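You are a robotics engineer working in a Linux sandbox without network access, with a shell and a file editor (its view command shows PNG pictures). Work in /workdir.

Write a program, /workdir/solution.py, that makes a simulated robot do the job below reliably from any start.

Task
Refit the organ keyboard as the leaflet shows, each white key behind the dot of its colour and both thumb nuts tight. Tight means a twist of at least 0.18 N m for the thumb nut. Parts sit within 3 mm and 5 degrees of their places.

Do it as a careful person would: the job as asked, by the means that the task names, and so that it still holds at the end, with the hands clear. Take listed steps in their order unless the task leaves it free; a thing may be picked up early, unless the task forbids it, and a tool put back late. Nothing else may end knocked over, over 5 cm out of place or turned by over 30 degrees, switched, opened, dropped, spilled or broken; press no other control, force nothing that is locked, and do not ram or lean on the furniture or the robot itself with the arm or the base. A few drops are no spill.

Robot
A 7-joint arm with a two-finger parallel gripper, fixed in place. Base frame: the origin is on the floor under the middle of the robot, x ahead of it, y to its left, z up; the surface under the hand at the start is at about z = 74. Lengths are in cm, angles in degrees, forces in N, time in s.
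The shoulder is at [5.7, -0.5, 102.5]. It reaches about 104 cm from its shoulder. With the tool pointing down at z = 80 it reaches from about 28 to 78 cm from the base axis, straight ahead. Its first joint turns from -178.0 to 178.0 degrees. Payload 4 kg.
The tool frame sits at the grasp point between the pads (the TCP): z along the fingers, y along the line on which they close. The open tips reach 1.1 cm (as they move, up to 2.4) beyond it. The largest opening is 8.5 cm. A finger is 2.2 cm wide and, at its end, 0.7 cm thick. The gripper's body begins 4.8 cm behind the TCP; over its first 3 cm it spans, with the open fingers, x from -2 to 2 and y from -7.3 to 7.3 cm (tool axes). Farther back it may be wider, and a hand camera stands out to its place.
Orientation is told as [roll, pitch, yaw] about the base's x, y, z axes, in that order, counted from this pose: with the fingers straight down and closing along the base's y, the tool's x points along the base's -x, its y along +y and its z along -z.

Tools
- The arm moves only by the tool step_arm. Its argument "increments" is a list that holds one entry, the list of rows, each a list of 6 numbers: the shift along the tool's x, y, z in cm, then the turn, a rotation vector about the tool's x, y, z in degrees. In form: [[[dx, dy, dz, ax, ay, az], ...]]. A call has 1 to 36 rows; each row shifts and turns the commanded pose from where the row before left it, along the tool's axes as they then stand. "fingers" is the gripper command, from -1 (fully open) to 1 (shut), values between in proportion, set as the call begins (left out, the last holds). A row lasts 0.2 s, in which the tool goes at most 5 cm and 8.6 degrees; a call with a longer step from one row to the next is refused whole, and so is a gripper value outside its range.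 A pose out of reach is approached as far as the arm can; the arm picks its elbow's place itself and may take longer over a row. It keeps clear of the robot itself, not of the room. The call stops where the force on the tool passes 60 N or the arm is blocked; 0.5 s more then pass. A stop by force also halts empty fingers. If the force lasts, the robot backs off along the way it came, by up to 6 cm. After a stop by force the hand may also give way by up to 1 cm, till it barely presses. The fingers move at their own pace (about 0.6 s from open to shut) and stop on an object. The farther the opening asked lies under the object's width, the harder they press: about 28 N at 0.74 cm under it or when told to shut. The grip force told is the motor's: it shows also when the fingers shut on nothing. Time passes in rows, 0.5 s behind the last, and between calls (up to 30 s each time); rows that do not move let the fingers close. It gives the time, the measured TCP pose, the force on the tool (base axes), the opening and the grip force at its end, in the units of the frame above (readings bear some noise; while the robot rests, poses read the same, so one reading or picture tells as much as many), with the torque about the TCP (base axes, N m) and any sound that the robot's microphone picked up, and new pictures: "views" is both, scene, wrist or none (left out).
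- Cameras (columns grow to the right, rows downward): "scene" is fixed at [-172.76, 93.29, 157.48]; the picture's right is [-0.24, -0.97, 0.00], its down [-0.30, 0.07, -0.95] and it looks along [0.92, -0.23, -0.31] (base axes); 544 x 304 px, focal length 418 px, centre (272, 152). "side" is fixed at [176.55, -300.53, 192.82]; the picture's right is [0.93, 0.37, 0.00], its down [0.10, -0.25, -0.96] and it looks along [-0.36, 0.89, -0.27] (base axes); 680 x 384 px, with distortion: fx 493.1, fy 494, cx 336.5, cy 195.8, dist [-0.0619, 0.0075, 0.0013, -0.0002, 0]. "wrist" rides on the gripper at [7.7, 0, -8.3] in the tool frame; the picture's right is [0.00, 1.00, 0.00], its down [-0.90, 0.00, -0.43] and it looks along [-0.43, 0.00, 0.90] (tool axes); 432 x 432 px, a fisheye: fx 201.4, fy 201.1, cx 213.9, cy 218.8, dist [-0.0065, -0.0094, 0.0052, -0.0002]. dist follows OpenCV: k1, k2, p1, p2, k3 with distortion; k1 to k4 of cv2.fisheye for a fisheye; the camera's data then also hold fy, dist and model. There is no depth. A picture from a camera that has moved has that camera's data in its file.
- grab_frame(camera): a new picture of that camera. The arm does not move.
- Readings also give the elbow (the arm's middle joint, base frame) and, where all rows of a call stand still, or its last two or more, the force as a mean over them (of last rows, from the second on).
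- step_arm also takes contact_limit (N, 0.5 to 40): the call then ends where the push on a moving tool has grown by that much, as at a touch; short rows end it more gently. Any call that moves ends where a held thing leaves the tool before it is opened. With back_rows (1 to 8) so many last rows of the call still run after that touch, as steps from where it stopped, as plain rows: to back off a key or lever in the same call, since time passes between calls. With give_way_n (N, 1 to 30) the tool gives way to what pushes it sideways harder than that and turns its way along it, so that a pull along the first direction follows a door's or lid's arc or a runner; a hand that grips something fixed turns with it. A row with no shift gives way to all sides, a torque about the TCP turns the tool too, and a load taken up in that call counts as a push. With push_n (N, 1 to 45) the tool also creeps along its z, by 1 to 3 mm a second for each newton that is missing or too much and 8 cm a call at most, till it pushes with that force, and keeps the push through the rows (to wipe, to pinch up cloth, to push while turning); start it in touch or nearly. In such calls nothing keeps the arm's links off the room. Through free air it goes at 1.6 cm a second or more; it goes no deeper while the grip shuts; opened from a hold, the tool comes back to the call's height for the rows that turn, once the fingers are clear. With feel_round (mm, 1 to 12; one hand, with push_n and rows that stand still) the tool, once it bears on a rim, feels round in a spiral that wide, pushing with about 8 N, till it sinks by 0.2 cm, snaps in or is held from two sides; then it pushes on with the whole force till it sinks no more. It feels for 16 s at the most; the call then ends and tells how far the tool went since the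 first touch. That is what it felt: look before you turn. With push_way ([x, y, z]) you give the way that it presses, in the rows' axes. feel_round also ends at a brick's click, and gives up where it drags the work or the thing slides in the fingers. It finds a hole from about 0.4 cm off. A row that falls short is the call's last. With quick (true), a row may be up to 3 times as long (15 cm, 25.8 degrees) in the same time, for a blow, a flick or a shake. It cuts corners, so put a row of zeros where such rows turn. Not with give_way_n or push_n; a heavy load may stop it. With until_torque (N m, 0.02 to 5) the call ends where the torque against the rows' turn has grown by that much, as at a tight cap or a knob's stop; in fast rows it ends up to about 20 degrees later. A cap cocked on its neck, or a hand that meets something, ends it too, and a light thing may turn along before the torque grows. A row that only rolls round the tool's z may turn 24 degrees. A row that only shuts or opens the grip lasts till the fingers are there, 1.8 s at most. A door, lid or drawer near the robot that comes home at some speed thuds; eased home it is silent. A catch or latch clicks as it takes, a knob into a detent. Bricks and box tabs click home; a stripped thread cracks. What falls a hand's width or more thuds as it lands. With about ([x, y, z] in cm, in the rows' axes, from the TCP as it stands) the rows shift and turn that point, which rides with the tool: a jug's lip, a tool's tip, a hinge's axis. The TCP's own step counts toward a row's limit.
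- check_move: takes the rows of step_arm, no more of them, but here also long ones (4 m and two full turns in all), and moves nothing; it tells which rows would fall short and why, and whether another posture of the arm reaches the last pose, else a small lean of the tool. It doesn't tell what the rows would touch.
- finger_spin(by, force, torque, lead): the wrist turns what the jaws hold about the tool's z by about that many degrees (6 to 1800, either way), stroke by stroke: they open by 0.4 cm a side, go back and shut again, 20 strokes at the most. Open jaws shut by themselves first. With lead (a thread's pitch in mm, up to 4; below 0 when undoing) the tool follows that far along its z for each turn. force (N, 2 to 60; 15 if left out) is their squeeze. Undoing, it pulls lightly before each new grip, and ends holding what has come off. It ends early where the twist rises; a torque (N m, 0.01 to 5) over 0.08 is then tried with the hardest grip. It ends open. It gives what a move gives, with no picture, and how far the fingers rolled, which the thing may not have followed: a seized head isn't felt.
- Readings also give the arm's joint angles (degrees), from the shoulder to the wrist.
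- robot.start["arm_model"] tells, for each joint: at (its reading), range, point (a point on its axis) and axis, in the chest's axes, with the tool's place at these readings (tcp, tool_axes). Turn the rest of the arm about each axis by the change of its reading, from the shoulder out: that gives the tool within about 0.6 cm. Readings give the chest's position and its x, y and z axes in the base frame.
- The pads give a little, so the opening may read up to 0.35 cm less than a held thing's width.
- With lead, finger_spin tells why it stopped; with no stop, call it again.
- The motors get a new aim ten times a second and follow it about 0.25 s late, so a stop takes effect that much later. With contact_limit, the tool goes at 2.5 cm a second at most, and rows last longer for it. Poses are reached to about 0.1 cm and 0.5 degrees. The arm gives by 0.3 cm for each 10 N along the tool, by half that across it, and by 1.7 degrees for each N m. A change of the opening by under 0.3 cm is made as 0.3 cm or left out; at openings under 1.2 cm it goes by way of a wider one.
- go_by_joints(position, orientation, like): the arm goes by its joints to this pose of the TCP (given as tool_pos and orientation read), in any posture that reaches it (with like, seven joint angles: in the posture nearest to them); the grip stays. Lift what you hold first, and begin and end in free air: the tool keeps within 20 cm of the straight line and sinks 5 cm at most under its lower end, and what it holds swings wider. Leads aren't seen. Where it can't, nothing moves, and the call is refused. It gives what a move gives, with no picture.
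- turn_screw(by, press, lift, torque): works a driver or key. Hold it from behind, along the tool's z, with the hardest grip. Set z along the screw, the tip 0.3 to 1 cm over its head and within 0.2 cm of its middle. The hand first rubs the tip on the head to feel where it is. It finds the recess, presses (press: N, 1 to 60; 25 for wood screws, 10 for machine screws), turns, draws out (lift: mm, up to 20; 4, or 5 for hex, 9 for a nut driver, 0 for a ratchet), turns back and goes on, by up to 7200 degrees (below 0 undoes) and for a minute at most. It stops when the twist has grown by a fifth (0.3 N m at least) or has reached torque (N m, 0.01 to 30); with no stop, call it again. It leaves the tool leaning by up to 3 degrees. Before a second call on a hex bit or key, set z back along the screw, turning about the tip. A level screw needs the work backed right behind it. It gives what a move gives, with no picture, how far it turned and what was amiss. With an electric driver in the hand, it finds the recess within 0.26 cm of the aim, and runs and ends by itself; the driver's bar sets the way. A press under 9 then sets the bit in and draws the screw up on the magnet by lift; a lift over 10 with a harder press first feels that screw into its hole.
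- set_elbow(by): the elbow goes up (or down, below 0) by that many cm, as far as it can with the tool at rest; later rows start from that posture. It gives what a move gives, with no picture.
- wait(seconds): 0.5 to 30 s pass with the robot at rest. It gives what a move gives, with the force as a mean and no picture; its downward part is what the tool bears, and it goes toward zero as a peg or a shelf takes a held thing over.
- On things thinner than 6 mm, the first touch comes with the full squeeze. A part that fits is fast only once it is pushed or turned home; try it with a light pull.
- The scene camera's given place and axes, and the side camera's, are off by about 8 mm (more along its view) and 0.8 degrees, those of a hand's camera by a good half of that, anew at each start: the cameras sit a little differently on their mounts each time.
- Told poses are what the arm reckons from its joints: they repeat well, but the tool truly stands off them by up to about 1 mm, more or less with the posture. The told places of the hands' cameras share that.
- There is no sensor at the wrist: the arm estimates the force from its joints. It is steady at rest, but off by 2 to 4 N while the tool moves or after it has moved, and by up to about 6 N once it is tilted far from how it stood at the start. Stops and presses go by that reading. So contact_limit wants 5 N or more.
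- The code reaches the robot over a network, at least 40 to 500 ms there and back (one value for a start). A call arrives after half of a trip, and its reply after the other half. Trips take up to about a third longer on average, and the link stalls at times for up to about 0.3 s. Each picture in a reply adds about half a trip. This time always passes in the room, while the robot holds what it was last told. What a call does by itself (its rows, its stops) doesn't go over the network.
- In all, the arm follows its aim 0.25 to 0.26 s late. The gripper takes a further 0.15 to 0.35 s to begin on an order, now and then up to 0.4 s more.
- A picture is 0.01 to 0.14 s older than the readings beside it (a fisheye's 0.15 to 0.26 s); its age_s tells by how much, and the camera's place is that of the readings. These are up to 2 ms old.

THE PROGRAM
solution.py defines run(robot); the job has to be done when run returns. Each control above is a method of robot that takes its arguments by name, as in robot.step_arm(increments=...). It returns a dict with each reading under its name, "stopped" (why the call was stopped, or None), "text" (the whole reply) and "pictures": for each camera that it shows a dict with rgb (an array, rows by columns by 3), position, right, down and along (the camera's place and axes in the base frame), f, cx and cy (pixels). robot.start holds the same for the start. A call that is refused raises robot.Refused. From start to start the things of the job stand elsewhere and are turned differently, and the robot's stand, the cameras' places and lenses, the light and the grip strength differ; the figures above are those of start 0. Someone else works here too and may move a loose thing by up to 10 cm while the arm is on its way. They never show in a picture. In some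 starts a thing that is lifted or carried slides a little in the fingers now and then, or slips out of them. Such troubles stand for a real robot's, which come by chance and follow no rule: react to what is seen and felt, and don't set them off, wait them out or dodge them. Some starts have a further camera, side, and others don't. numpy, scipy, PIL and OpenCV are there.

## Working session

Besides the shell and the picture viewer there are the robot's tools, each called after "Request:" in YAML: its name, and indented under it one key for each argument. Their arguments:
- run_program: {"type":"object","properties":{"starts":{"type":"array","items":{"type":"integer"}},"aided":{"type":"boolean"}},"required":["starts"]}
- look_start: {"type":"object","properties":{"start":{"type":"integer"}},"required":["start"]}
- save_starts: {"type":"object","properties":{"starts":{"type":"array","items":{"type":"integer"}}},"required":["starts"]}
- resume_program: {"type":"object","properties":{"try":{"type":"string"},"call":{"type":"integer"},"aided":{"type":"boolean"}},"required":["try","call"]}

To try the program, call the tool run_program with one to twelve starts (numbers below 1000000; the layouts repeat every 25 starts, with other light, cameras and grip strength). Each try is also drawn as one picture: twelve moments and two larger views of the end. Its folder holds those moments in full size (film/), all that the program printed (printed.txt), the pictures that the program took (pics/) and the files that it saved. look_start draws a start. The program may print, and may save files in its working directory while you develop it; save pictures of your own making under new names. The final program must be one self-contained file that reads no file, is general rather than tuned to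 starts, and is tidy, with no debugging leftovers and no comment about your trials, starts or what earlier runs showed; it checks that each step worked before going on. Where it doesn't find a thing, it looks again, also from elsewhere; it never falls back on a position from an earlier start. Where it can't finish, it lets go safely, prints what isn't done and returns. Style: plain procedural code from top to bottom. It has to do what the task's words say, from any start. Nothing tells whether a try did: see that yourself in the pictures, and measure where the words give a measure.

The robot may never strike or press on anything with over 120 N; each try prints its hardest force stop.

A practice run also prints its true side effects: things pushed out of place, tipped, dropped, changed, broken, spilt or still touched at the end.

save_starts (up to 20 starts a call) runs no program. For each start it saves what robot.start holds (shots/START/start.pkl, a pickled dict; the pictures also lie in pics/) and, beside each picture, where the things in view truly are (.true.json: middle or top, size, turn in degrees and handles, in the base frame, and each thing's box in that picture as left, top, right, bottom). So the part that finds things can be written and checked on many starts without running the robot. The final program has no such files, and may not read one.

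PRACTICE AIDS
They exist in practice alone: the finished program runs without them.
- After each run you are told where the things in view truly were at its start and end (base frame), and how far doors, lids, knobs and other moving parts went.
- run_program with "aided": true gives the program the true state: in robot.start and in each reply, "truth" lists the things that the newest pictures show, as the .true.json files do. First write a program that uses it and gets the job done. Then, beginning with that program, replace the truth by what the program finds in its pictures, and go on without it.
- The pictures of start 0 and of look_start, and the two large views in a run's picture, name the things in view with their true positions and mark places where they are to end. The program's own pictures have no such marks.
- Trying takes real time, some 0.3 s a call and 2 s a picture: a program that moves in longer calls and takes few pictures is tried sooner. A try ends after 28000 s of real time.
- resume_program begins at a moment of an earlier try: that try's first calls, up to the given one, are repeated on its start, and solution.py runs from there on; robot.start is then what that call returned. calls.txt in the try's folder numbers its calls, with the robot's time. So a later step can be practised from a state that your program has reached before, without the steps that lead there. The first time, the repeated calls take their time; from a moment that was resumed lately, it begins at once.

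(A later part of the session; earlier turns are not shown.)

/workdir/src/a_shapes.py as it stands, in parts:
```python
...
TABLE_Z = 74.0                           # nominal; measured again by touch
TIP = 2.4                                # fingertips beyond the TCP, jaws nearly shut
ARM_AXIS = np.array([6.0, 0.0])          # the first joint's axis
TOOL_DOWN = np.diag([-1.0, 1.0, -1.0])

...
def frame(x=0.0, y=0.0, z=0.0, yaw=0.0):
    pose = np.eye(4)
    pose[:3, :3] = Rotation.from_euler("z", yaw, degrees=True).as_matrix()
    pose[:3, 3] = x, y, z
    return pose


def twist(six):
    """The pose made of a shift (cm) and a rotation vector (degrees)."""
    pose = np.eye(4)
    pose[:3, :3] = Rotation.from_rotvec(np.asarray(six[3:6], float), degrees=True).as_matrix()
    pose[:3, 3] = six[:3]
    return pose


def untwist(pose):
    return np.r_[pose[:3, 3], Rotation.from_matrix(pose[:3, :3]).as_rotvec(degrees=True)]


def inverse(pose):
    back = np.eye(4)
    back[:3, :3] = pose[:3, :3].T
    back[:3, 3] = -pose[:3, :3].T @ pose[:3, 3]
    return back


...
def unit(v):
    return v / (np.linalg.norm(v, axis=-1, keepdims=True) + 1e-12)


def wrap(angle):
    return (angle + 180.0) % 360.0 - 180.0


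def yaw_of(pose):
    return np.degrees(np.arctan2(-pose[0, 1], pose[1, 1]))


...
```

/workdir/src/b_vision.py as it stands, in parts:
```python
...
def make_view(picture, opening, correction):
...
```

View /tmp/a.png

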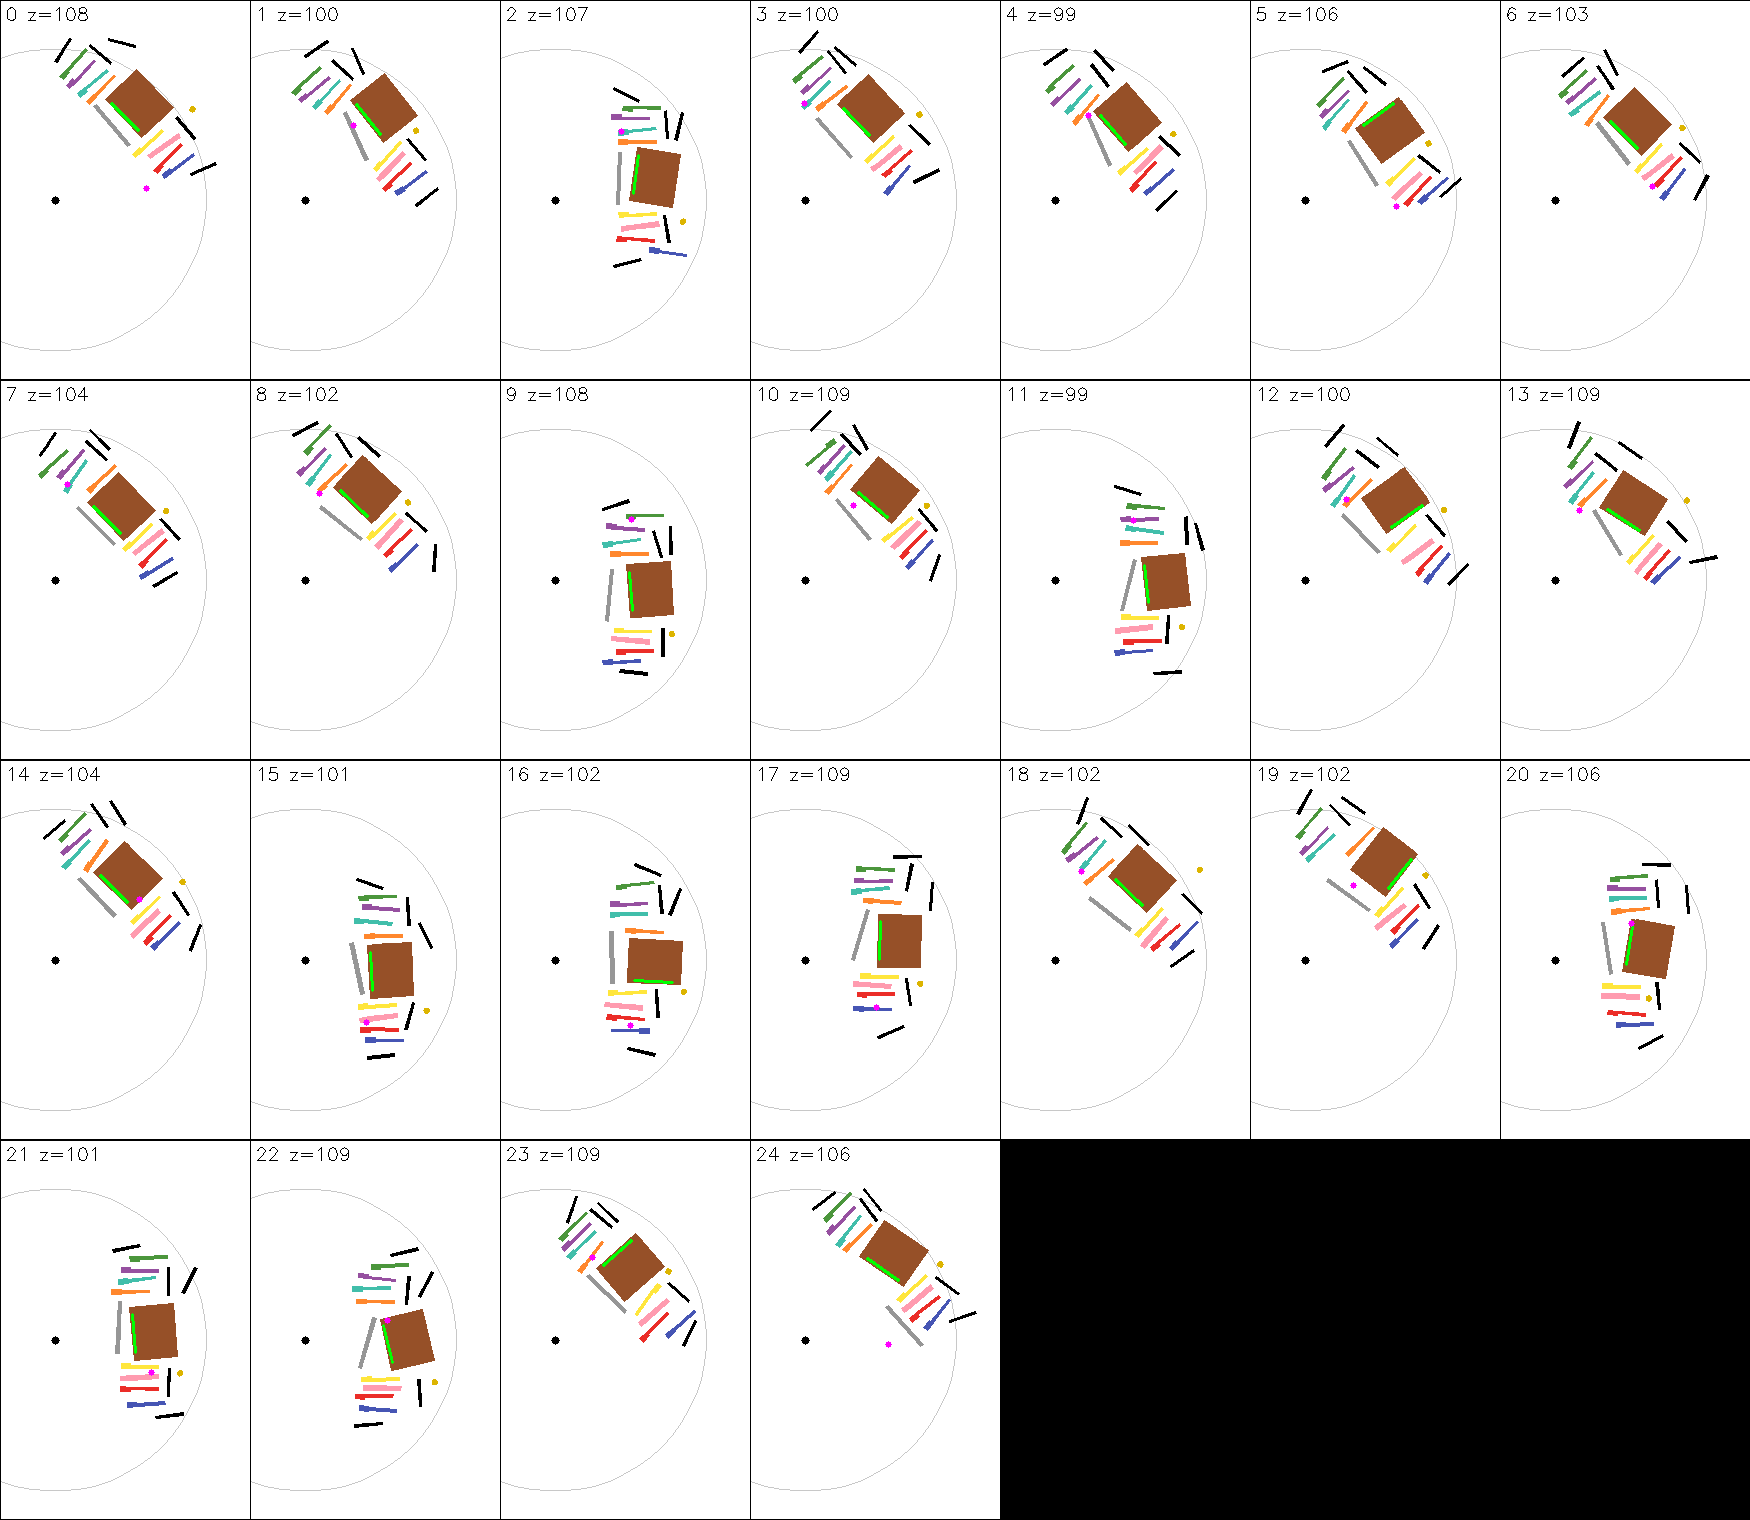

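```bash
cd /workdir && ls runs/005_start20 runs/005_start20/pics | head -30; cat runs/005_start20/pics/001_wrist.json; df -h /workdir | tail -1; head -c 3000 runs/005_start20/calls.txt | cut -c1-200 | head -8; grep -o "^[0-9]* [a-z]* .*" runs/005_start20/printed.txt | awk '{print}' | sed -e 's/cmd.*got//' -e 's/F \[[^]]*\] w [^[]*//' | sed -n '10,48p' | cut -c1-150
```

```text
runs/005_start20:
calls.txt
film
film.png
pics
printed.txt
shots.pkl
solution.py

runs/005_start20/pics:
000_scene.json
000_scene.png
000_side.json
000_side.png
000_wrist.json
000_wrist.png
001_wrist.json
001_wrist.png
002_wrist.json
002_wrist.png
003_wrist.json
003_wrist.png
005_wrist.json
005_wrist.png
006_wrist.json
006_wrist.png
007_wrist.json
007_wrist.png
009_wrist.json
009_wrist.png
{"position": [42.91, 6.59, 104.23], "right": [0.174, 0.9848, -0.0028], "down": [0.8877, -0.1556, 0.4333], "along": [0.4263, -0.0779, -0.9012], "f": 201.4, "cx": 213.9, "cy": 218.8, "fy": 201.1, "dist": [-0.0065, -0.0094, 0.0052, -0.0002], "model": "fisheye", "age_s": 0.224}/dev/vda        252G  1.6G   80G   2% /
1 2.3 s step_arm
2 4.8 s step_arm
3 6.7 s step_arm
4 8.6 s step_arm
5 10.5 s step_arm
6 12.4 s step_arm
7 14.3 s step_arm
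8 16.2 s step_arm
9 bed  [61.04, -3.68, 82.57] [-0.2, -0.1, -10.1] [-16.8, 47.8, -23.6, 80.7, 21.2, 55.9, 158.1] None []
10 bed  [50.42, 5.34, 86.02] [-0.2, -0.1, -10.0] [-10.8, 34.2, -26.3, 101.3, 19.6, 49.0, 145.4] None []
11 bedrot  [50.53, 5.32, 86.01] [-0.2, -0.1, -55.2] [-2.2, 32.3, -13.2, 101.3, 9.7, 47.6, 109.2] None []
12 bedrot  [50.51, 5.36, 86.06] [0.0, 0.0, -99.9] [5.4, 31.3, -1.9, 101.7, 1.3, 47.0, 72.2] None []
13 bedrot  [50.51, 5.35, 86.05] [0.2, 0.0, -145.2] [14.9, 31.3, 11.8, 102.2, -8.1, 47.2, 35.6] None []
14 bedrot  [50.51, 5.32, 86.03] [0.0, 0.2, 170.1] [22.5, 32.2, 23.2, 102.6, -16.2, 48.3, -1.6] None []
15   [50.49, 5.31, 86.04] [0.2, 0.1, -100.0] [5.9, 31.2, -1.0, 102.0, 0.6, 46.6, 72.9] None []
15   [50.52, 5.36, 88.07] [0.0, -0.2, -10.3] [-10.5, 32.1, -25.5, 99.8, 17.0, 51.7, 147.5] None []
15 low  [44.57, 6.39, 81.03] [-0.1, -25.0, -9.9] [47.8, 32.1, 39.6, 139.4, 46.6, -12.0, 105.5] None []
16 low  [47.65, 11.96, 81.1] [0.1, -35.0, -10.0] [68.3, 43.5, 52.1, 138.3, 30.2, -19.4, 105.3] None []
17 low  [46.47, 5.56, 81.14] [0.1, -35.0, -10.0] [54.9, 40.8, 49.1, 145.2, 24.6, -29.4, 122.7] None []
18 low  [53.47, 4.74, 80.94] [-0.1, -35.0, -10.0] [45.6, 41.4, 43.5, 133.4, 31.1, -22.3, 119.3] None []
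19 low  [58.04, 13.11, 81.88] [-0.1, -35.0, -10.0] [50.4, 41.5, 36.3, 119.8, 29.3, -5.1, 112.5] None []
20 low  [54.82, -4.59, 81.97] [-0.1, -35.0, -10.0] [26.5, 38.6, 40.7, 132.4, 42.6, -27.1, 124.4] None []
21   [50.58, 5.33, 87.89] [-0.3, -0.1, -10.4] [-18.4, 35.7, -38.8, 99.3, 27.0, 54.6, 138.4] None []
21   [40.17, -25.79, 88.03] [-0.1, 0.0, -5.2] [-77.0, 46.1, -66.9, 102.9, 47.4, 64.6, 168.3] None []
21 red  [41.16, -25.89, 80.53] [-0.1, 0.1, -5.2] [-72.0, 52.7, -59.3, 105.5, 55.3, 56.5, 162.6] None []
22 red  [48.07, -26.51, 80.5] [-0.1, 0.1, -5.2] [-63.7, 56.9, -57.8, 93.1, 53.7, 61.7, 164.7] None []
23   [40.15, -25.8, 88.04] [-0.1, 0.1, -5.2] [-77.0, 46.1, -67.0, 102.8, 47.4, 64.7, 168.3] None []
23   [42.0, 23.87, 87.92] [-0.3, 0.0, 4.7] [-3.2, 42.5, -59.6, 102.1, 42.0, 61.0, 112.7] None []
23 orange  [43.03, 23.91, 80.46] [-0.3, 0.0, 4.7] [0.5, 49.3, -52.4, 104.7, 49.6, 52.5, 108.1] None []
24 orange  [50.02, 24.49, 80.38] [-0.3, 0.0, 4.6] [-0.1, 55.1, -53.0, 91.7, 49.7, 59.6, 116.6] None []
25   [41.98, 23.85, 80.9] [-0.3, 0.0, 4.7] [0.1, 48.5, -53.6, 106.3, 49.8, 52.5, 106.7] None []
25 orangeside  [42.06, 23.84, 80.96] [-0.3, 0.1, -85.0] [12.4, 39.7, -31.1, 106.5, 29.1, 42.1, 35.2] None []
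26 orangeside  [37.0, 23.41, 80.0] [-0.1, -25.1, -85.2] [37.2, 45.1, -20.6, 100.3, 34.6, 62.6, 16.8] None []
27 orangeside  [47.0, 24.24, 79.94] [-0.1, -25.1, -85.2] [31.6, 51.8, -20.2, 83.7, 36.5, 69.9, 27.7] None []
28   [42.03, 23.82, 87.99] [0.0, -0.2, -85.2] [10.1, 32.5, -34.4, 102.6, 22.8, 52.0, 40.2] None []
28   [42.01, 23.84, 87.9] [0.0, 0.1, 4.6] [-2.6, 41.4, -57.5, 102.2, 40.1, 59.6, 114.4] None []
28   [37.74, -12.35, 88.04] [-0.2, 0.3, -1.2] [-68.1, 36.3, -68.4, 118.4, 42.4, 55.2, 155.3] None []
28 yellow  [38.62, -12.35, 80.48] [-0.2, 0.3, -1.2] [-58.9, 43.7, -56.5, 121.9, 54.5, 45.5, 145.5] None []
29 yellow  [45.69, -12.45, 80.54] [-0.2, 0.3, -1.2] [-52.3, 48.8, -55.5, 109.4, 52.3, 52.0, 148.6] None []
30   [37.64, -12.35, 81.09] [-0.2, 0.3, -1.2] [-60.4, 42.2, -57.3, 123.3, 53.5, 45.1, 146.3] None []
30 yellowside  [37.63, -12.36, 81.02] [-0.1, -0.1, -91.0] [-46.1, 32.3, -33.6, 124.0, 33.4, 32.8, 76.8] None []
31 yellowside  [32.7, -12.28, 80.09] [-0.1, -25.1, -90.9] [5.3, 29.8, 4.9, 139.1, 63.2, 25.5, 27.1] None []
32 yellowside  [42.68, -12.45, 80.04] [-0.2, -25.1, -90.9] [-1.1, 35.4, -2.6, 120.8, 49.8, 35.8, 43.9] None []
33   [37.7, -12.34, 88.08] [0.0, -0.4, -91.0] [-52.1, 23.5, -40.4, 119.1, 22.1, 44.7, 87.1] None []
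33   [37.72, -12.3, 88.03] [-0.1, 0.1, -1.2] [-66.7, 34.0, -64.8, 118.6, 39.5, 52.8, 158.6] None []
33   [41.31, 39.03, 87.91] [-0.1, 0.2, 3.7] [21.1, 48.7, -50.6, 82.5, 38.8, 67.4, 106.5] None []
33 green  [42.3, 39.09, 80.4] [-0.1, 0.2, 3.7] [22.3, 54.9, -46.4, 84.9, 43.3, 59.4, 104.4] None []
```

```bash
cd /workdir && sed -i 's/^TOOL_DOWN = np.diag(\[-1.0, 1.0, -1.0\])/TOOL_DOWN = np.diag([-1.0, 1.0, -1.0, 1.0])/' src/a_shapes.py && cat > src/d_motion.py <<'E'
# ---------------------------------------------------------------- moving the arm

STILL = [0.0] * 6
arm = {}                                 # the robot and what its last reply told
room = {}                                # what has been found out about the table


class Trouble(Exception):
    """A step of the job that could not be done."""


def note(reply):
    """Keep what a reply tells about the arm; poses are brought in line with the camera's told place."""
    reading = TOOL_DOWN.copy()
    reading[:3, :3] = Rotation.from_euler("xyz", reply["orientation"], degrees=True).as_matrix() @ reading[:3, :3]
    reading[:3, 3] = reply["tool_pos"]
    arm.update(opening=reply["grip_width"], joints=reply["joint angles"], force=np.array(reply["ft_force"]))
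    if "wrist" in (reply.get("pictures") or {}):
        arm["view"] = make_view(reply["pictures"]["wrist"], arm["opening"], arm["correction"])
        arm["bias"] = inverse(reading) @ arm["view"]["tool"]
    arm["pose"] = reading @ arm["bias"]
    return reply


def step(rows, **options):
    rows = [[float(v) for v in row] for row in rows]
    return note(arm["robot"].step_arm(increments=[rows], **options))


def look():
    """A picture taken at rest."""
    step([STILL] * 2, views="wrist")
    return arm["view"]


def set_fingers(opening):
    step([STILL] * 4, fingers=float(np.clip(1 - 2 * opening / 8.5, -1, 1)))


def eased(steps):
    """Fractions of the way for a move of this many full-speed rows, begun and ended gently."""
    n = int(np.ceil(steps)) + 3
    speed = np.minimum(np.minimum(np.arange(1, n + 1), np.arange(n, 0, -1)), 4)
    return np.cumsum(speed) / speed.sum()


def follow(poses, **options):
    """Take the tool through these poses; tells whether it arrived."""
    for first in range(0, len(poses), 36):
        part = poses[first:first + 36]
        reply = step([untwist(inverse(a) @ b) for a, b in zip([arm["pose"]] + part, part)], **options)
        miss = untwist(inverse(arm["pose"]) @ part[-1])
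        if reply["stopped"] or np.linalg.norm(miss[:3]) > 0.8 or np.linalg.norm(miss[3:]) > 3:
            return False
    return True


def move(goal, pace=2.5, **options):
    """Go straight to a pose nearby, by `pace` cm a row."""
    start = arm["pose"]
    way = untwist(inverse(start) @ goal)
    steps = max(np.linalg.norm(way[:3]) / pace, np.linalg.norm(way[3:]) / 6)
    return follow([start @ twist(share * way) for share in eased(steps)], **options)


def polar(pose):
    """A tool pose as bearing, distance from the arm's axis, height, wrist roll and two leans."""
    x, y = pose[:2, 3] - ARM_AXIS
    bearing = np.degrees(np.arctan2(y, x))
    local = frame(yaw=-bearing) @ pose @ TOOL_DOWN
    lean = np.degrees(np.arccos(np.clip(local[2, 2], -1, 1))) * unit(np.cross([0, 0, 1], local[:3, 2]))
    roll = yaw_of(twist([0, 0, 0, *-lean]) @ local) - 180
    return np.array([bearing, np.hypot(x, y), pose[2, 3], wrap(roll), lean[0], lean[1]])


def from_polar(bearing, distance, height, roll, lean_x=0.0, lean_y=0.0):
    return (frame(*ARM_AXIS, 0, bearing) @ twist([distance, 0, height, lean_x, lean_y, 0])
            @ frame(yaw=roll + 180) @ TOOL_DOWN)


def swing(here, there):
    """Go from one polar pose to another along an arc round the arm's axis."""
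    way = there - here
    length = np.linalg.norm([np.radians(way[0]) * max(here[1], there[1]), way[1], way[2]])
    turn = abs(way[0] + way[3]) + np.linalg.norm(way[4:]) + np.radians(abs(way[3])) * np.linalg.norm(here[4:])
    if length < 0.3 and turn < 1:
        return True
    return follow([from_polar(*(here + share * way)) for share in eased(max(length / 4, turn / 7.5))])


def travel(goal, clearance):
    """Rise, go over to the goal with the TCP at least `clearance` over the table, and sink to it.

    Long ways and turns are made near the arm, clear of the leaflet behind the bed.
    Tells whether the tool arrived.
    """
    here, there = polar(arm["pose"]), polar(goal)
    here[3] = arm["joints"][6] + wrap(here[3] - arm["joints"][6])
    short_way = here[3] + wrap(there[3] - here[3])
    if abs(short_way) < (192 if there[1] < 60 else 176) or abs(short_way - here[3]) < 8:
        there[3] = short_way
    height = max(room["table_z"] + clearance, here[2], there[2])
    legs = [here, np.r_[here[:2], height, here[3:]]]
    if abs(there[0] - here[0]) > 10 or abs(there[3] - here[3]) > 25:
        legs += [np.r_[p[0], np.clip(p[1], 36, room["inner"]), height, p[3], 0, 0] for p in (here, there)]
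    legs += [np.r_[there[:2], height, there[3:]], there]
    return all(swing(a, b) for a, b in zip(legs, legs[1:]))


def straighten_arm():
    """Bring the elbow back up where turns of the wrist have swung it aside."""
    if abs(arm["joints"][2]) > 35:
        note(arm["robot"].set_elbow(by=15.0))


def begin(robot):
    arm.update(robot=robot, correction=np.eye(4), bias=np.eye(4))
    room.update(table_z=TABLE_Z, inner=45.0)
    note(robot.start)
E
cat > dev/hook.py <<'E'


# ======== development hook
import pickle as _pk, time as _tm, traceback as _tb, sys as _sys
np.set_printoptions(suppress=True, precision=2, linewidth=200)
_log = []; _n = [0]; _truth = {}
_note = note
def note(reply):
    r = _note(reply)
    chain = [f.name for f in _tb.extract_stack()[:-1] if f.name in globals() and f.name not in ('run', '_run', 'step', 'follow', 'note')]
    extra = [l for l in reply['text'].split('\n') if l.split(':')[0] not in reply and 'joints allow' not in l]
    pic = (reply.get('pictures') or {}).get('wrist')
    if pic is not None:
        _log.append(dict(call=_n[0], tag='/'.join(chain), opening=arm['opening'], correction=arm['correction'].copy(), table_z=room['table_z'],
                         pic={k: (cv2.imencode('.png', v)[1] if k == 'rgb' else v) for k, v in pic.items()}, fits=[], truth=reply.get('truth')))
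    if reply.get('truth'): _truth['now'] = reply['truth']
    print(f"  #{_n[0]} t={reply['clock']:.0f} {'/'.join(chain)}{' P%d' % (len(_log) - 1) if pic is not None else ''} p={arm['pose'][:3, 3]} pol={polar(arm['pose'])[[0,1,3,4,5]].round(0)} w={arm['opening']:.2f} F={arm['force']} j3,7={arm['joints'][2]:.0f},{arm['joints'][6]:.0f}",
          reply['stopped'] or '', extra if extra and _n[0] else '')
    _n[0] += 1
    return r
def dbg(*a): print('>>', *a)
_run = run
def run(robot):
    t = _tm.process_time()
    try:
        _run(robot)
    except Exception:
        print(_tb.format_exc())
    finally:
        print('cpu', _tm.process_time() - t)
        _pk.dump(_log, open('log.pkl', 'wb'))
E
cat > dev/build.sh <<'E'
#!/bin/bash
# build.sh final | dev [extra.py]
cd /workdir
python3 - "$@" <<'P'
import sys,glob
parts=[open(f).read().strip('\n') for f in sorted(glob.glob('src/[a-z]_*.py'))]
s='\n\n\n'.join(parts)+'\n'
if sys.argv[1]!='final':
    for f in sys.argv[2:]: s+='\n\n'+open(f).read()
    s+=open('dev/hook.py').read()
compile(s,'s','exec');open('solution.py','w').write(s)
P
E
chmod +x dev/build.sh
cat > dev/x4.py <<'E'
def run(robot):
    begin(robot)
    travel(from_polar(polar(arm["pose"])[0], 46, 98, 90), 24)
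    straighten_arm()
    beds = [t for t in robot.start['truth'] if t['name'] == 'key bed']
    for b in range(-50, 101, 20):
        travel(from_polar(b, 45, 98, 90), 24); look()
        beds += [t for t in _truth['now'] if t['name'] == 'key bed']
    t = beds[-1]
    bed = frame(*t['centre'][:2], 74, t['yaw'])
    room['inner'] = polar(bed)[1]
    b, r = polar(bed)[:2]
    for roll, z in ((140, 13), (70, 13), (0, 13), (-70, 13), (-140, 13), (-140, 22)):
        travel(from_polar(b, r, 74 + z, roll), 12); look()
    GRIP = frame(yaw=90) @ TOOL_DOWN
    for x, y in ((-8, 0), (0, 0), (8, 0), (8,7), (0,7), (-8,7)):
        if y > 3 and abs(wrap(t['yaw'] + 90 - b)) < 45 : y = 4
        travel(bed @ frame(x, y, 9) @ GRIP, 9); look()
    set_fingers(0)
    for x, y, z in ((-11.15, -2, 3.6), (11.15, -2, 3.6), (0, 2.1, 1.2), (0,-13.0,0)):
        travel(bed @ frame(x, y, 8.5) @ GRIP, 9); look()
        if z == 0 and t['yaw']: continue
        move(bed @ frame(x, y, z + TIP + 0.7) @ GRIP)
        move(bed @ frame(x, y, z + TIP - 0.7) @ GRIP, pace=0.1, contact_limit=6.0)
        look()
        dbg('touch', x, y, arm['pose'][2, 3] - TIP - 74)
    travel(bed @ frame(0, 0, 15) @ GRIP, 9)
E
dev/build.sh dev dev/x4.py
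```

```text
(no output)
```

Request:
run_program:
  starts: [10,19,2,18]
  aided: true

```text
start 10: the program ran to its end; ended at 126 s after 75 calls; force stops 0; side effects: none; picture: runs/008_start10/film.png
truly, at the start (base frame, cm): key bed middle [44.1, 42.9, 77.0], turned -40.0 degrees; red dot key middle [57.9, 16.8, 75.2], turned -45.0 degrees; orange dot key middle [22.3, 48.1, 75.2], turned -42.0 degrees; yellow dot key middle [49.9, 24.4, 75.2], turned -49.0 degrees; green dot key middle [13.2, 60.8, 75.2], turned 130.0 degrees; teal dot key middle [22.0, 54.4, 75.2], turned -43.0 degrees; blue dot key middle [60.6, 12.4, 75.2], turned -43.0 degrees; purple dot key middle [18.4, 57.6, 75.2], turned -41.0 degrees; pink dot key middle [54.1, 21.5, 75.2], turned -46.0 degrees; black key middle [27.8, 64.6, 75.2], turned 43.0 degrees; black key middle [32.5, 67.9, 75.2], turned 30.0 degrees; black key middle [67.8, 5.6, 75.2], turned -19.0 degrees; black key middle [13.4, 75.8, 75.2], turned -45.0 degrees; black key middle [64.4, 28.6, 75.2], turned -141.0 degrees; key rail middle [28.9, 28.9, 74.5], turned -50.0 degrees; thumb nut middle [64.0, 35.3, 74.7], turned -12.0 degrees
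truly, at the end (base frame, cm): key bed middle [44.1, 42.9, 77.0], turned -40.0 degrees; red dot key middle [57.9, 16.8, 75.2], turned -45.0 degrees; orange dot key middle [22.3, 48.1, 75.2], turned -42.0 degrees; yellow dot key middle [49.9, 24.4, 75.2], turned -49.0 degrees; green dot key middle [13.2, 60.8, 75.2], turned 130.0 degrees; teal dot key middle [22.0, 54.4, 75.2], turned -43.0 degrees; blue dot key middle [60.6, 12.4, 75.2], turned -43.0 degrees; purple dot key middle [18.4, 57.6, 75.2], turned -41.0 degrees; pink dot key middle [54.1, 21.5, 75.2], turned -46.0 degrees; black key middle [27.8, 64.6, 75.2], turned 43.0 degrees; black key middle [32.5, 67.9, 75.2], turned 30.0 degrees; black key middle [67.8, 5.6, 75.2], turned -19.0 degrees; black key middle [13.4, 75.8, 75.2], turned -45.0 degrees; black key middle [64.4, 28.6, 75.2], turned -141.0 degrees; key rail middle [28.9, 28.9, 74.5], turned -50.0 degrees; thumb nut middle [64.0, 35.3, 74.7], turned -12.0 degrees
 57. -167.   -0.   -0.] w=0.00 F=[0.1 1.2 3. ] j3,7=65,-130  
  #59 t=99 move p=[51.36 34.2  80.56] pol=[  37.   57. -167.   -0.    0.] w=0.00 F=[2.1 0.  1.9] j3,7=64,-129  
  #60 t=101 move p=[51.35 34.18 80.14] pol=[  37.   57. -167.   -0.    0.] w=0.00 F=[1.3 0.  3.6] j3,7=63,-129 stopped in row 10: the force on the tool changed by as much as was asked; the commanded pose now lies on the row's line, as far along as the tool got 
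  #61 t=102 look P24 p=[51.33 34.21 80.13] pol=[  37.   57. -167.   -0.   -0.] w=0.00 F=[1.7 0.3 2.9] j3,7=63,-129  
>> touch 11.15 -2 3.7349336876170156
  #62 t=104 travel/swing p=[51.36 34.16 83.02] pol=[  37.   57. -167.   -0.   -0.] w=0.00 F=[ 0.2 -0.3  1.1] j3,7=64,-130  
  #63 t=105 travel/swing p=[44.03 42.96 82.92] pol=[  48.   57. -178.   -0.    0.] w=0.00 F=[ 0.8 -0.5  1.9] j3,7=65,-142  
  #64 t=107 travel/swing p=[45.53 44.49 82.97] pol=[  48.   60. -178.   -0.    0.] w=0.00 F=[-0.5  0.5  0.9] j3,7=64,-145  
  #65 t=108 travel/swing p=[45.46 44.52 82.57] pol=[  48.   59. -179.    0.   -0.] w=0.00 F=[ 0.  -0.1  0.8] j3,7=64,-145  
  #66 t=109 look P25 p=[45.49 44.51 82.57] pol=[  48.   59. -179.    0.   -0.] w=0.00 F=[-0.1 -0.2  1. ] j3,7=64,-145  
  #67 t=111 move p=[45.39 44.49 78.27] pol=[  48.   59. -178.    0.   -0.] w=0.00 F=[ 0.5 -0.7  3.1] j3,7=62,-143  
  #68 t=113 move p=[45.37 44.46 77.87] pol=[  48.   59. -178.   -0.    0.] w=0.00 F=[ 0.4 -1.   3.2] j3,7=62,-143 stopped in row 11: the force on the tool changed by as much as was asked; the commanded pose now lies on the row's line, as far along as the tool got 
  #69 t=114 look P26 p=[45.39 44.47 77.85] pol=[  48.   59. -178.   -0.    0.] w=0.00 F=[ 0.7 -0.7  2.6] j3,7=62,-143  
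>> touch 0 2.1 1.450633997902699
  #70 t=116 travel/swing p=[45.42 44.53 83.02] pol=[  48.   59. -178.   -0.    0.] w=0.00 F=[ 0.9 -1.4  0.3] j3,7=64,-145  
  #71 t=119 travel/swing p=[35.75 32.99 82.9 ] pol=[  48.   44. -178.    0.   -0.] w=0.00 F=[0.3 0.4 2.7] j3,7=69,-129  
  #72 t=121 travel/swing p=[35.66 32.91 82.52] pol=[  48.   44. -178.    0.   -0.] w=0.00 F=[-0.1  0.   2.9] j3,7=68,-128  
  #73 t=122 look P27 p=[35.67 32.88 82.53] pol=[  48.   44. -178.    0.   -0.] w=0.00 F=[-0.1  0.1  2.9] j3,7=68,-128  
  #74 t=123 travel/swing p=[35.68 32.98 89.  ] pol=[  48.   44. -178.   -0.   -0.] w=0.00 F=[-0.5 -0.3  0.7] j3,7=74,-134  
  #75 t=126 travel/swing p=[44.07 42.79 89.03] pol=[  48.   57. -179.    0.    0.] w=0.00 F=[ 1.3 -0.3  2.2] j3,7=68,-145  
cpu 0.8237308630000001

start 19: the program ran to its end; ended at 130 s after 75 calls; force stops 0; side effects: none; picture: runs/008_start19/film.png
truly, at the start (base frame, cm): key bed middle [43.7, 46.7, 77.0], turned 52.0 degrees; red dot key middle [54.0, 19.4, 75.2], turned -46.0 degrees; orange dot key middle [32.3, 56.4, 75.2], turned -44.0 degrees; yellow dot key middle [46.1, 27.8, 75.2], turned -42.0 degrees; green dot key middle [8.3, 65.0, 75.2], turned -41.0 degrees; teal dot key middle [13.6, 53.5, 75.2], turned -47.0 degrees; blue dot key middle [53.1, 12.8, 75.2], turned -44.0 degrees; purple dot key middle [10.3, 56.9, 75.2], turned -44.0 degrees; pink dot key middle [46.7, 20.6, 75.2], turned -51.0 degrees; black key middle [22.5, 69.0, 75.2], turned 44.0 degrees; black key middle [29.0, 73.5, 75.2], turned 55.0 degrees; black key middle [65.8, 10.9, 75.2], turned -33.0 degrees; black key middle [5.9, 75.1, 75.2], turned -30.0 degrees; black key middle [61.7, 30.4, 75.2], turned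 -147.0 degrees; key rail middle [26.8, 30.8, 74.5], turned -36.0 degrees; thumb nut middle [63.4, 40.3, 74.7], turned 47.0 degrees
truly, at the end (base frame, cm): key bed middle [43.7, 46.7, 77.0], turned 52.0 degrees; red dot key middle [54.0, 19.4, 75.2], turned -46.0 degrees; orange dot key middle [32.3, 56.4, 75.2], turned -44.0 degrees; yellow dot key middle [46.1, 27.8, 75.2], turned -42.0 degrees; green dot key middle [8.3, 65.0, 75.2], turned -41.0 degrees; teal dot key middle [13.6, 53.5, 75.2], turned -47.0 degrees; blue dot key middle [53.1, 12.8, 75.2], turned -44.0 degrees; purple dot key middle [10.3, 56.9, 75.2], turned -44.0 degrees; pink dot key middle [46.7, 20.6, 75.2], turned -51.0 degrees; black key middle [22.5, 69.0, 75.2], turned 44.0 degrees; black key middle [29.0, 73.5, 75.2], turned 55.0 degrees; black key middle [65.8, 10.9, 75.2], turned -33.0 degrees; black key middle [5.9, 75.1, 75.2], turned -30.0 degrees; black key middle [61.7, 30.4, 75.2], turned -147.0 degrees; key rail middle [26.8, 30.8, 74.5], turned -36.0 degrees; thumb nut middle [63.4, 40.3, 74.7], turned 47.0 degrees
-88.  -0.  -0.] w=0.00 F=[0.1 0.8 1. ] j3,7=42,-78  
  #58 t=101 move p=[52.11 54.31 80.71] pol=[ 50.  71. -88.  -0.  -0.] w=0.00 F=[ 0.3 -0.5  1. ] j3,7=41,-78  
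  #59 t=105 move p=[52.09 54.3  80.13] pol=[ 50.  71. -88.   0.   0.] w=0.00 F=[ 0.7 -0.1  1.8] j3,7=41,-78 stopped in row 14: the force on the tool changed by as much as was asked; the commanded pose now lies on the row's line, as far along as the tool got 
  #60 t=106 look P24 p=[52.09 54.3  80.12] pol=[ 50.  71. -88.   0.   0.] w=0.00 F=[0.9 0.1 1.5] j3,7=41,-78  
>> touch 11.15 -2 3.71683533977874
  #61 t=107 travel/swing p=[52.02 54.26 83.06] pol=[ 50.  71. -88.   0.   0.] w=0.00 F=[0.  0.2 0.1] j3,7=40,-79  
  #62 t=109 travel/swing p=[42.06 47.98 82.88] pol=[ 53.  60. -91.   0.  -0.] w=0.00 F=[ 0.6  0.3 -0.2] j3,7=42,-68  
  #63 t=110 travel/swing p=[42.09 48.06 82.49] pol=[ 53.  60. -91.  -0.   0.] w=0.00 F=[-0.2 -0.5 -0.4] j3,7=42,-68  
  #64 t=112 look P25 p=[42.09 48.04 82.52] pol=[ 53.  60. -91.  -0.   0.] w=0.00 F=[-0.4 -0.4 -0.4] j3,7=42,-68  
  #65 t=113 move p=[42.03 47.94 78.29] pol=[ 53.  60. -91.   0.   0.] w=0.00 F=[0.5 1.1 0.5] j3,7=40,-66  
  #66 t=116 move p=[42.06 47.94 77.84] pol=[ 53.  60. -91.   0.   0.] w=0.00 F=[-1.2  0.8  1.2] j3,7=40,-66 stopped in row 10: the force on the tool changed by as much as was asked; the commanded pose now lies on the row's line, as far along as the tool got 
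  #67 t=117 look P26 p=[42.08 47.96 77.83] pol=[ 53.  60. -91.   0.  -0.] w=0.00 F=[-0.7  0.6  0.3] j3,7=40,-66  
>> touch 0 2.1 1.4312003571822345
  #68 t=119 travel/swing p=[42.02 47.97 83.02] pol=[ 53.  60. -91.   0.  -0.] w=0.00 F=[-0.8  0.8  1. ] j3,7=41,-68  
  #69 t=121 travel/swing p=[52.71 37.67 83.03] pol=[ 39.  60. -77.  -0.  -0.] w=0.00 F=[-0.1  0.7  1.1] j3,7=41,-54  
  #70 t=122 travel/swing p=[53.95 38.72 82.95] pol=[ 39.  62. -77.   0.  -0.] w=0.00 F=[0.2 0.1 1.1] j3,7=41,-55  
  #71 t=124 travel/swing p=[53.88 38.71 82.52] pol=[ 39.  62. -77.   0.  -0.] w=0.00 F=[ 0.6 -0.4  1.4] j3,7=40,-55  
  #72 t=124 look P27 p=[53.92 38.73 82.57] pol=[ 39.  62. -77.   0.  -0.] w=0.00 F=[ 0.6 -0.2  1.2] j3,7=40,-55  
  #73 t=126 travel/swing p=[53.99 38.73 88.99] pol=[ 39.  62. -77.  -0.   0.] w=0.00 F=[-1.8  0.1  0.8] j3,7=42,-58  
  #74 t=128 travel/swing p=[52.62 37.84 88.96] pol=[ 39.  60. -77.   0.   0.] w=0.00 F=[-0.2 -0.1  1.2] j3,7=42,-57  
  #75 t=130 travel/swing p=[43.65 46.68 88.94] pol=[ 51.  60. -89.  -0.   0.] w=0.00 F=[ 0.4 -0.2  1.3] j3,7=42,-69  
cpu 0.797068209

start 2: the program ran to its end; ended at 138 s after 78 calls; force stops 0; side effects: none; picture: runs/008_start2/film.png
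truly, at the start (base frame, cm): key bed middle [53.7, 10.7, 77.0], turned -99.0 degrees; red dot key middle [44.4, -19.2, 75.2], turned -95.0 degrees; orange dot key middle [45.1, 27.7, 75.2], turned -90.0 degrees; yellow dot key middle [45.4, -6.7, 75.2], turned -87.0 degrees; green dot key middle [47.3, 43.4, 75.2], turned -91.0 degrees; teal dot key middle [45.2, 33.0, 75.2], turned -84.0 degrees; blue dot key middle [59.8, -25.0, 75.2], turned -98.0 degrees; purple dot key middle [42.0, 39.4, 75.2], turned -90.0 degrees; pink dot key middle [46.6, -12.6, 75.2], turned -83.0 degrees; black key middle [59.0, 35.8, 75.2], turned 4.0 degrees; black key middle [65.2, 35.1, 75.2], turned -14.0 degrees; black key middle [40.4, -30.0, 75.2], turned -75.0 degrees; black key middle [40.1, 50.0, 75.2], turned -117.0 degrees; black key middle [59.2, -13.8, 75.2], turned -171.0 degrees; key rail middle [36.5, 10.4, 74.5], turned -92.0 degrees; thumb nut middle [66.9, -10.3, 74.7], turned -14.0 degrees
truly, at the end (base frame, cm): key bed middle [53.7, 10.7, 77.0], turned -99.0 degrees; red dot key middle [44.4, -19.2, 75.2], turned -95.0 degrees; orange dot key middle [45.1, 27.7, 75.2], turned -90.0 degrees; yellow dot key middle [45.4, -6.7, 75.2], turned -87.0 degrees; green dot key middle [47.3, 43.4, 75.2], turned -91.0 degrees; teal dot key middle [45.2, 33.0, 75.2], turned -84.0 degrees; blue dot key middle [59.8, -25.0, 75.2], turned -98.0 degrees; purple dot key middle [42.0, 39.4, 75.2], turned -90.0 degrees; pink dot key middle [46.6, -12.6, 75.2], turned -83.0 degrees; black key middle [59.0, 35.8, 75.2], turned 4.0 degrees; black key middle [65.2, 35.1, 75.2], turned -14.0 degrees; black key middle [40.4, -30.0, 75.2], turned -75.0 degrees; black key middle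 [40.1, 50.0, 75.2], turned -117.0 degrees; black key middle [59.2, -13.8, 75.2], turned -171.0 degrees; key rail middle [36.5, 10.4, 74.5], turned -92.0 degrees; thumb nut middle [66.9, -10.3, 74.7], turned -14.0 degrees
.2] j3,7=-12,161  
  #61 t=111 look P23 p=[50.02  0.02 82.47] pol=[  0.  44. 171.  -0.   0.] w=0.00 F=[-0.8 -0.8  0. ] j3,7=-12,161  
  #62 t=112 move p=[49.93 -0.02 80.72] pol=[ -0.  44. 171.   0.   0.] w=0.00 F=[-1.1 -1.4  0.2] j3,7=-15,158  
  #63 t=115 move p=[49.98 -0.04 80.11] pol=[ -0.  44. 171.   0.  -0.] w=0.00 F=[-1.1 -0.8  0.5] j3,7=-15,158 stopped in row 12: the force on the tool changed by as much as was asked; the commanded pose now lies on the row's line, as far along as the tool got 
  #64 t=116 look P24 p=[49.98 -0.02 80.14] pol=[ -0.  44. 171.   0.  -0.] w=0.00 F=[-1.3 -0.9  0.4] j3,7=-15,158  
>> touch 11.15 -2 3.742912989780365
  #65 t=118 travel/swing p=[49.99 -0.03 83.03] pol=[ -0.  44. 171.   0.  -0.] w=0.00 F=[-1.1 -0.5  1.2] j3,7=-16,159  
  #66 t=120 travel/swing p=[53.84 10.06 82.95] pol=[ 12.  49. 159.   0.   0.] w=0.00 F=[-0.9 -1.   0.6] j3,7=-16,147  
  #67 t=121 travel/swing p=[55.8  10.36 82.98] pol=[ 12.  51. 159.   0.   0.] w=0.00 F=[-1.6 -0.2  0.8] j3,7=-15,149  
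  #68 t=122 travel/swing p=[55.77 10.34 82.53] pol=[ 12.  51. 160.   0.   0.] w=0.00 F=[-2.6 -0.3  0.9] j3,7=-15,149  
  #69 t=123 look P25 p=[55.77 10.33 82.52] pol=[ 12.  51. 160.   0.  -0.] w=0.00 F=[-2.6 -0.2  0.9] j3,7=-15,149  
  #70 t=125 move p=[55.79 10.36 78.25] pol=[ 12.  51. 159.  -0.  -0.] w=0.00 F=[-0.9 -0.3  0.4] j3,7=-14,147  
  #71 t=128 move p=[55.79 10.35 77.86] pol=[ 12.  51. 159.  -0.  -0.] w=0.00 F=[-0.9 -0.6  1. ] j3,7=-14,147 stopped in row 10: the force on the tool changed by as much as was asked; the commanded pose now lies on the row's line, as far along as the tool got 
  #72 t=128 look P26 p=[55.76 10.38 77.87] pol=[ 12.  51. 159.  -0.  -0.] w=0.00 F=[-0.8 -0.9  0.8] j3,7=-14,146  
>> touch 0 2.1 1.4710534139461657
  #73 t=130 travel/swing p=[55.75 10.39 82.93] pol=[ 12.  51. 159.  -0.   0.] w=0.00 F=[-1.8 -1.1  0. ] j3,7=-16,148  
  #74 t=132 travel/swing p=[40.82 12.69 83.01] pol=[ 20.  37. 151.  -0.   0.] w=0.00 F=[-2.1 -2.7  0.5] j3,7=-16,137  
  #75 t=134 travel/swing p=[40.89 12.72 82.53] pol=[ 20.  37. 151.  -0.   0.] w=0.00 F=[-1.8 -2.7  0.7] j3,7=-16,137  
  #76 t=134 look P27 p=[40.96 12.7  82.55] pol=[ 20.  37. 151.  -0.   0.] w=0.00 F=[-1.8 -2.7  0.6] j3,7=-16,137  
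  #77 t=136 travel/swing p=[40.94 12.69 88.97] pol=[ 20.  37. 151.   0.   0.] w=0.00 F=[-2.2 -1.4  0. ] j3,7=-20,141  
  #78 t=138 travel/swing p=[53.71 10.67 89.03] pol=[ 13.  49. 158.  -0.   0.] w=0.00 F=[-0.7 -1.2  0. ] j3,7=-17,148  
cpu 0.7985847059999999

start 18: the program ran to its end; ended at 128 s after 73 calls; force stops 0; side effects: none; picture: runs/008_start18/film.png
truly, at the start (base frame, cm): key bed middle [47.5, 38.8, 77.0], turned -43.0 degrees; red dot key middle [58.9, 10.8, 75.2], turned -50.0 degrees; orange dot key middle [27.0, 41.9, 75.2], turned -50.0 degrees; yellow dot key middle [50.8, 18.1, 75.2], turned -43.0 degrees; green dot key middle [15.6, 58.0, 75.2], turned -40.0 degrees; teal dot key middle [24.3, 49.9, 75.2], turned -41.0 degrees; blue dot key middle [67.4, 11.8, 75.2], turned -44.0 degrees; purple dot key middle [18.8, 53.1, 75.2], turned -51.0 degrees; pink dot key middle [53.5, 13.1, 75.2], turned -41.0 degrees; black key middle [45.9, 59.4, 75.2], turned 45.0 degrees; black key middle [32.9, 63.0, 75.2], turned 48.0 degrees; black key middle [66.6, 0.6, 75.2], turned -55.0 degrees; black key middle [19.2, 71.1, 75.2], turned -21.0 degrees; black key middle [71.3, 26.8, 75.2], turned -135.0 degrees; key rail middle [32.2, 21.8, 74.5], turned -38.0 degrees; thumb nut middle [74.9, 42.9, 74.7], turned 148.0 degrees
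truly, at the end (base frame, cm): key bed middle [47.5, 38.8, 77.0], turned -43.0 degrees; red dot key middle [58.9, 10.8, 75.2], turned -50.0 degrees; orange dot key middle [27.0, 41.9, 75.2], turned -50.0 degrees; yellow dot key middle [50.8, 18.1, 75.2], turned -43.0 degrees; green dot key middle [15.6, 58.0, 75.2], turned -40.0 degrees; teal dot key middle [24.3, 49.9, 75.2], turned -41.0 degrees; blue dot key middle [67.4, 11.8, 75.2], turned -44.0 degrees; purple dot key middle [18.8, 53.1, 75.2], turned -51.0 degrees; pink dot key middle [53.5, 13.1, 75.2], turned -41.0 degrees; black key middle [45.9, 59.4, 75.2], turned 45.0 degrees; black key middle [32.9, 63.0, 75.2], turned 48.0 degrees; black key middle [66.6, 0.6, 75.2], turned -55.0 degrees; black key middle [19.2, 71.1, 75.2], turned -21.0 degrees; black key middle [71.3, 26.8, 75.2], turned -135.0 degrees; key rail middle [32.2, 21.8, 74.5], turned -38.0 degrees; thumb nut middle [74.9, 42.9, 74.7], turned 148.0 degrees
64.    0.   -0.] w=0.00 F=[-0.7 -0.1  0.7] j3,7=69,-125  
  #57 t=102 move p=[54.32 29.75 80.59] pol=[  32.   57. -165.   -0.    0.] w=0.00 F=[-0.5 -0.7  0.8] j3,7=68,-125  
  #58 t=104 move p=[54.3  29.73 80.15] pol=[  32.   57. -165.   -0.    0.] w=0.00 F=[-0.6  0.1  1.8] j3,7=68,-125 stopped in row 11: the force on the tool changed by as much as was asked; the commanded pose now lies on the row's line, as far along as the tool got 
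  #59 t=106 look P24 p=[54.3  29.73 80.14] pol=[  32.   57. -165.   -0.    0.] w=0.00 F=[-0.4  0.4  1.7] j3,7=68,-125  
>> touch 11.15 -2 3.7417709302031597
  #60 t=107 travel/swing p=[54.3  29.76 83.01] pol=[  32.   57. -165.   -0.    0.] w=0.00 F=[-1.4 -1.3 -2.4] j3,7=69,-126  
  #61 t=109 travel/swing p=[47.41 38.91 82.98] pol=[  43.   57. -176.   -0.    0.] w=0.00 F=[ 0. -1.  1.] j3,7=69,-138  
  #62 t=110 travel/swing p=[48.87 40.24 82.97] pol=[  43.   59. -176.    0.   -0.] w=0.00 F=[-1.8 -1.4  0.8] j3,7=68,-140  
  #63 t=112 travel/swing p=[48.99 40.37 82.55] pol=[  43.   59. -176.    0.   -0.] w=0.00 F=[-1.9 -0.9  0.2] j3,7=68,-140  
  #64 t=113 look P25 p=[48.98 40.37 82.56] pol=[  43.   59. -176.    0.   -0.] w=0.00 F=[-1.7 -1.1  0.2] j3,7=68,-140  
  #65 t=114 move p=[48.93 40.33 78.27] pol=[  43.   59. -177.    0.   -0.] w=0.00 F=[-1.8 -1.8  1.3] j3,7=66,-139  
  #66 t=117 move p=[48.94 40.33 77.86] pol=[  43.   59. -176.    0.   -0.] w=0.00 F=[-1.8 -0.6  1.3] j3,7=66,-138 stopped in row 11: the force on the tool changed by as much as was asked; the commanded pose now lies on the row's line, as far along as the tool got 
  #67 t=118 look P26 p=[48.95 40.32 77.87] pol=[  43.   59. -176.    0.   -0.] w=0.00 F=[-1.5 -0.3  0.6] j3,7=66,-138  
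>> touch 0 2.1 1.4657243306857595
  #68 t=120 travel/swing p=[48.9  40.35 82.99] pol=[  43.   59. -176.    0.   -0.] w=0.00 F=[-1.9  0.5 -1.7] j3,7=67,-140  
  #69 t=122 travel/swing p=[38.68 29.21 83.04] pol=[  42.   44. -175.   -0.    0.] w=0.00 F=[-0.2  0.7  0.2] j3,7=72,-123  
  #70 t=124 travel/swing p=[38.64 29.32 82.43] pol=[  42.   44. -175.   -0.    0.] w=0.00 F=[-1.1  0.8  0.1] j3,7=72,-123  
  #71 t=125 look P27 p=[38.63 29.33 82.45] pol=[  42.   44. -175.   -0.    0.] w=0.00 F=[-1.2  0.8  0.1] j3,7=72,-123  
  #72 t=126 travel/swing p=[38.59 29.3  89.07] pol=[  42.   44. -175.   -0.    0.] w=0.00 F=[-0.4  0.4 -0.4] j3,7=78,-128  
  #73 t=128 travel/swing p=[47.48 38.76 88.98] pol=[  43.   57. -176.   -0.    0.] w=0.00 F=[-1.1 -1.  -0.2] j3,7=70,-141  
cpu 0.787586605
```

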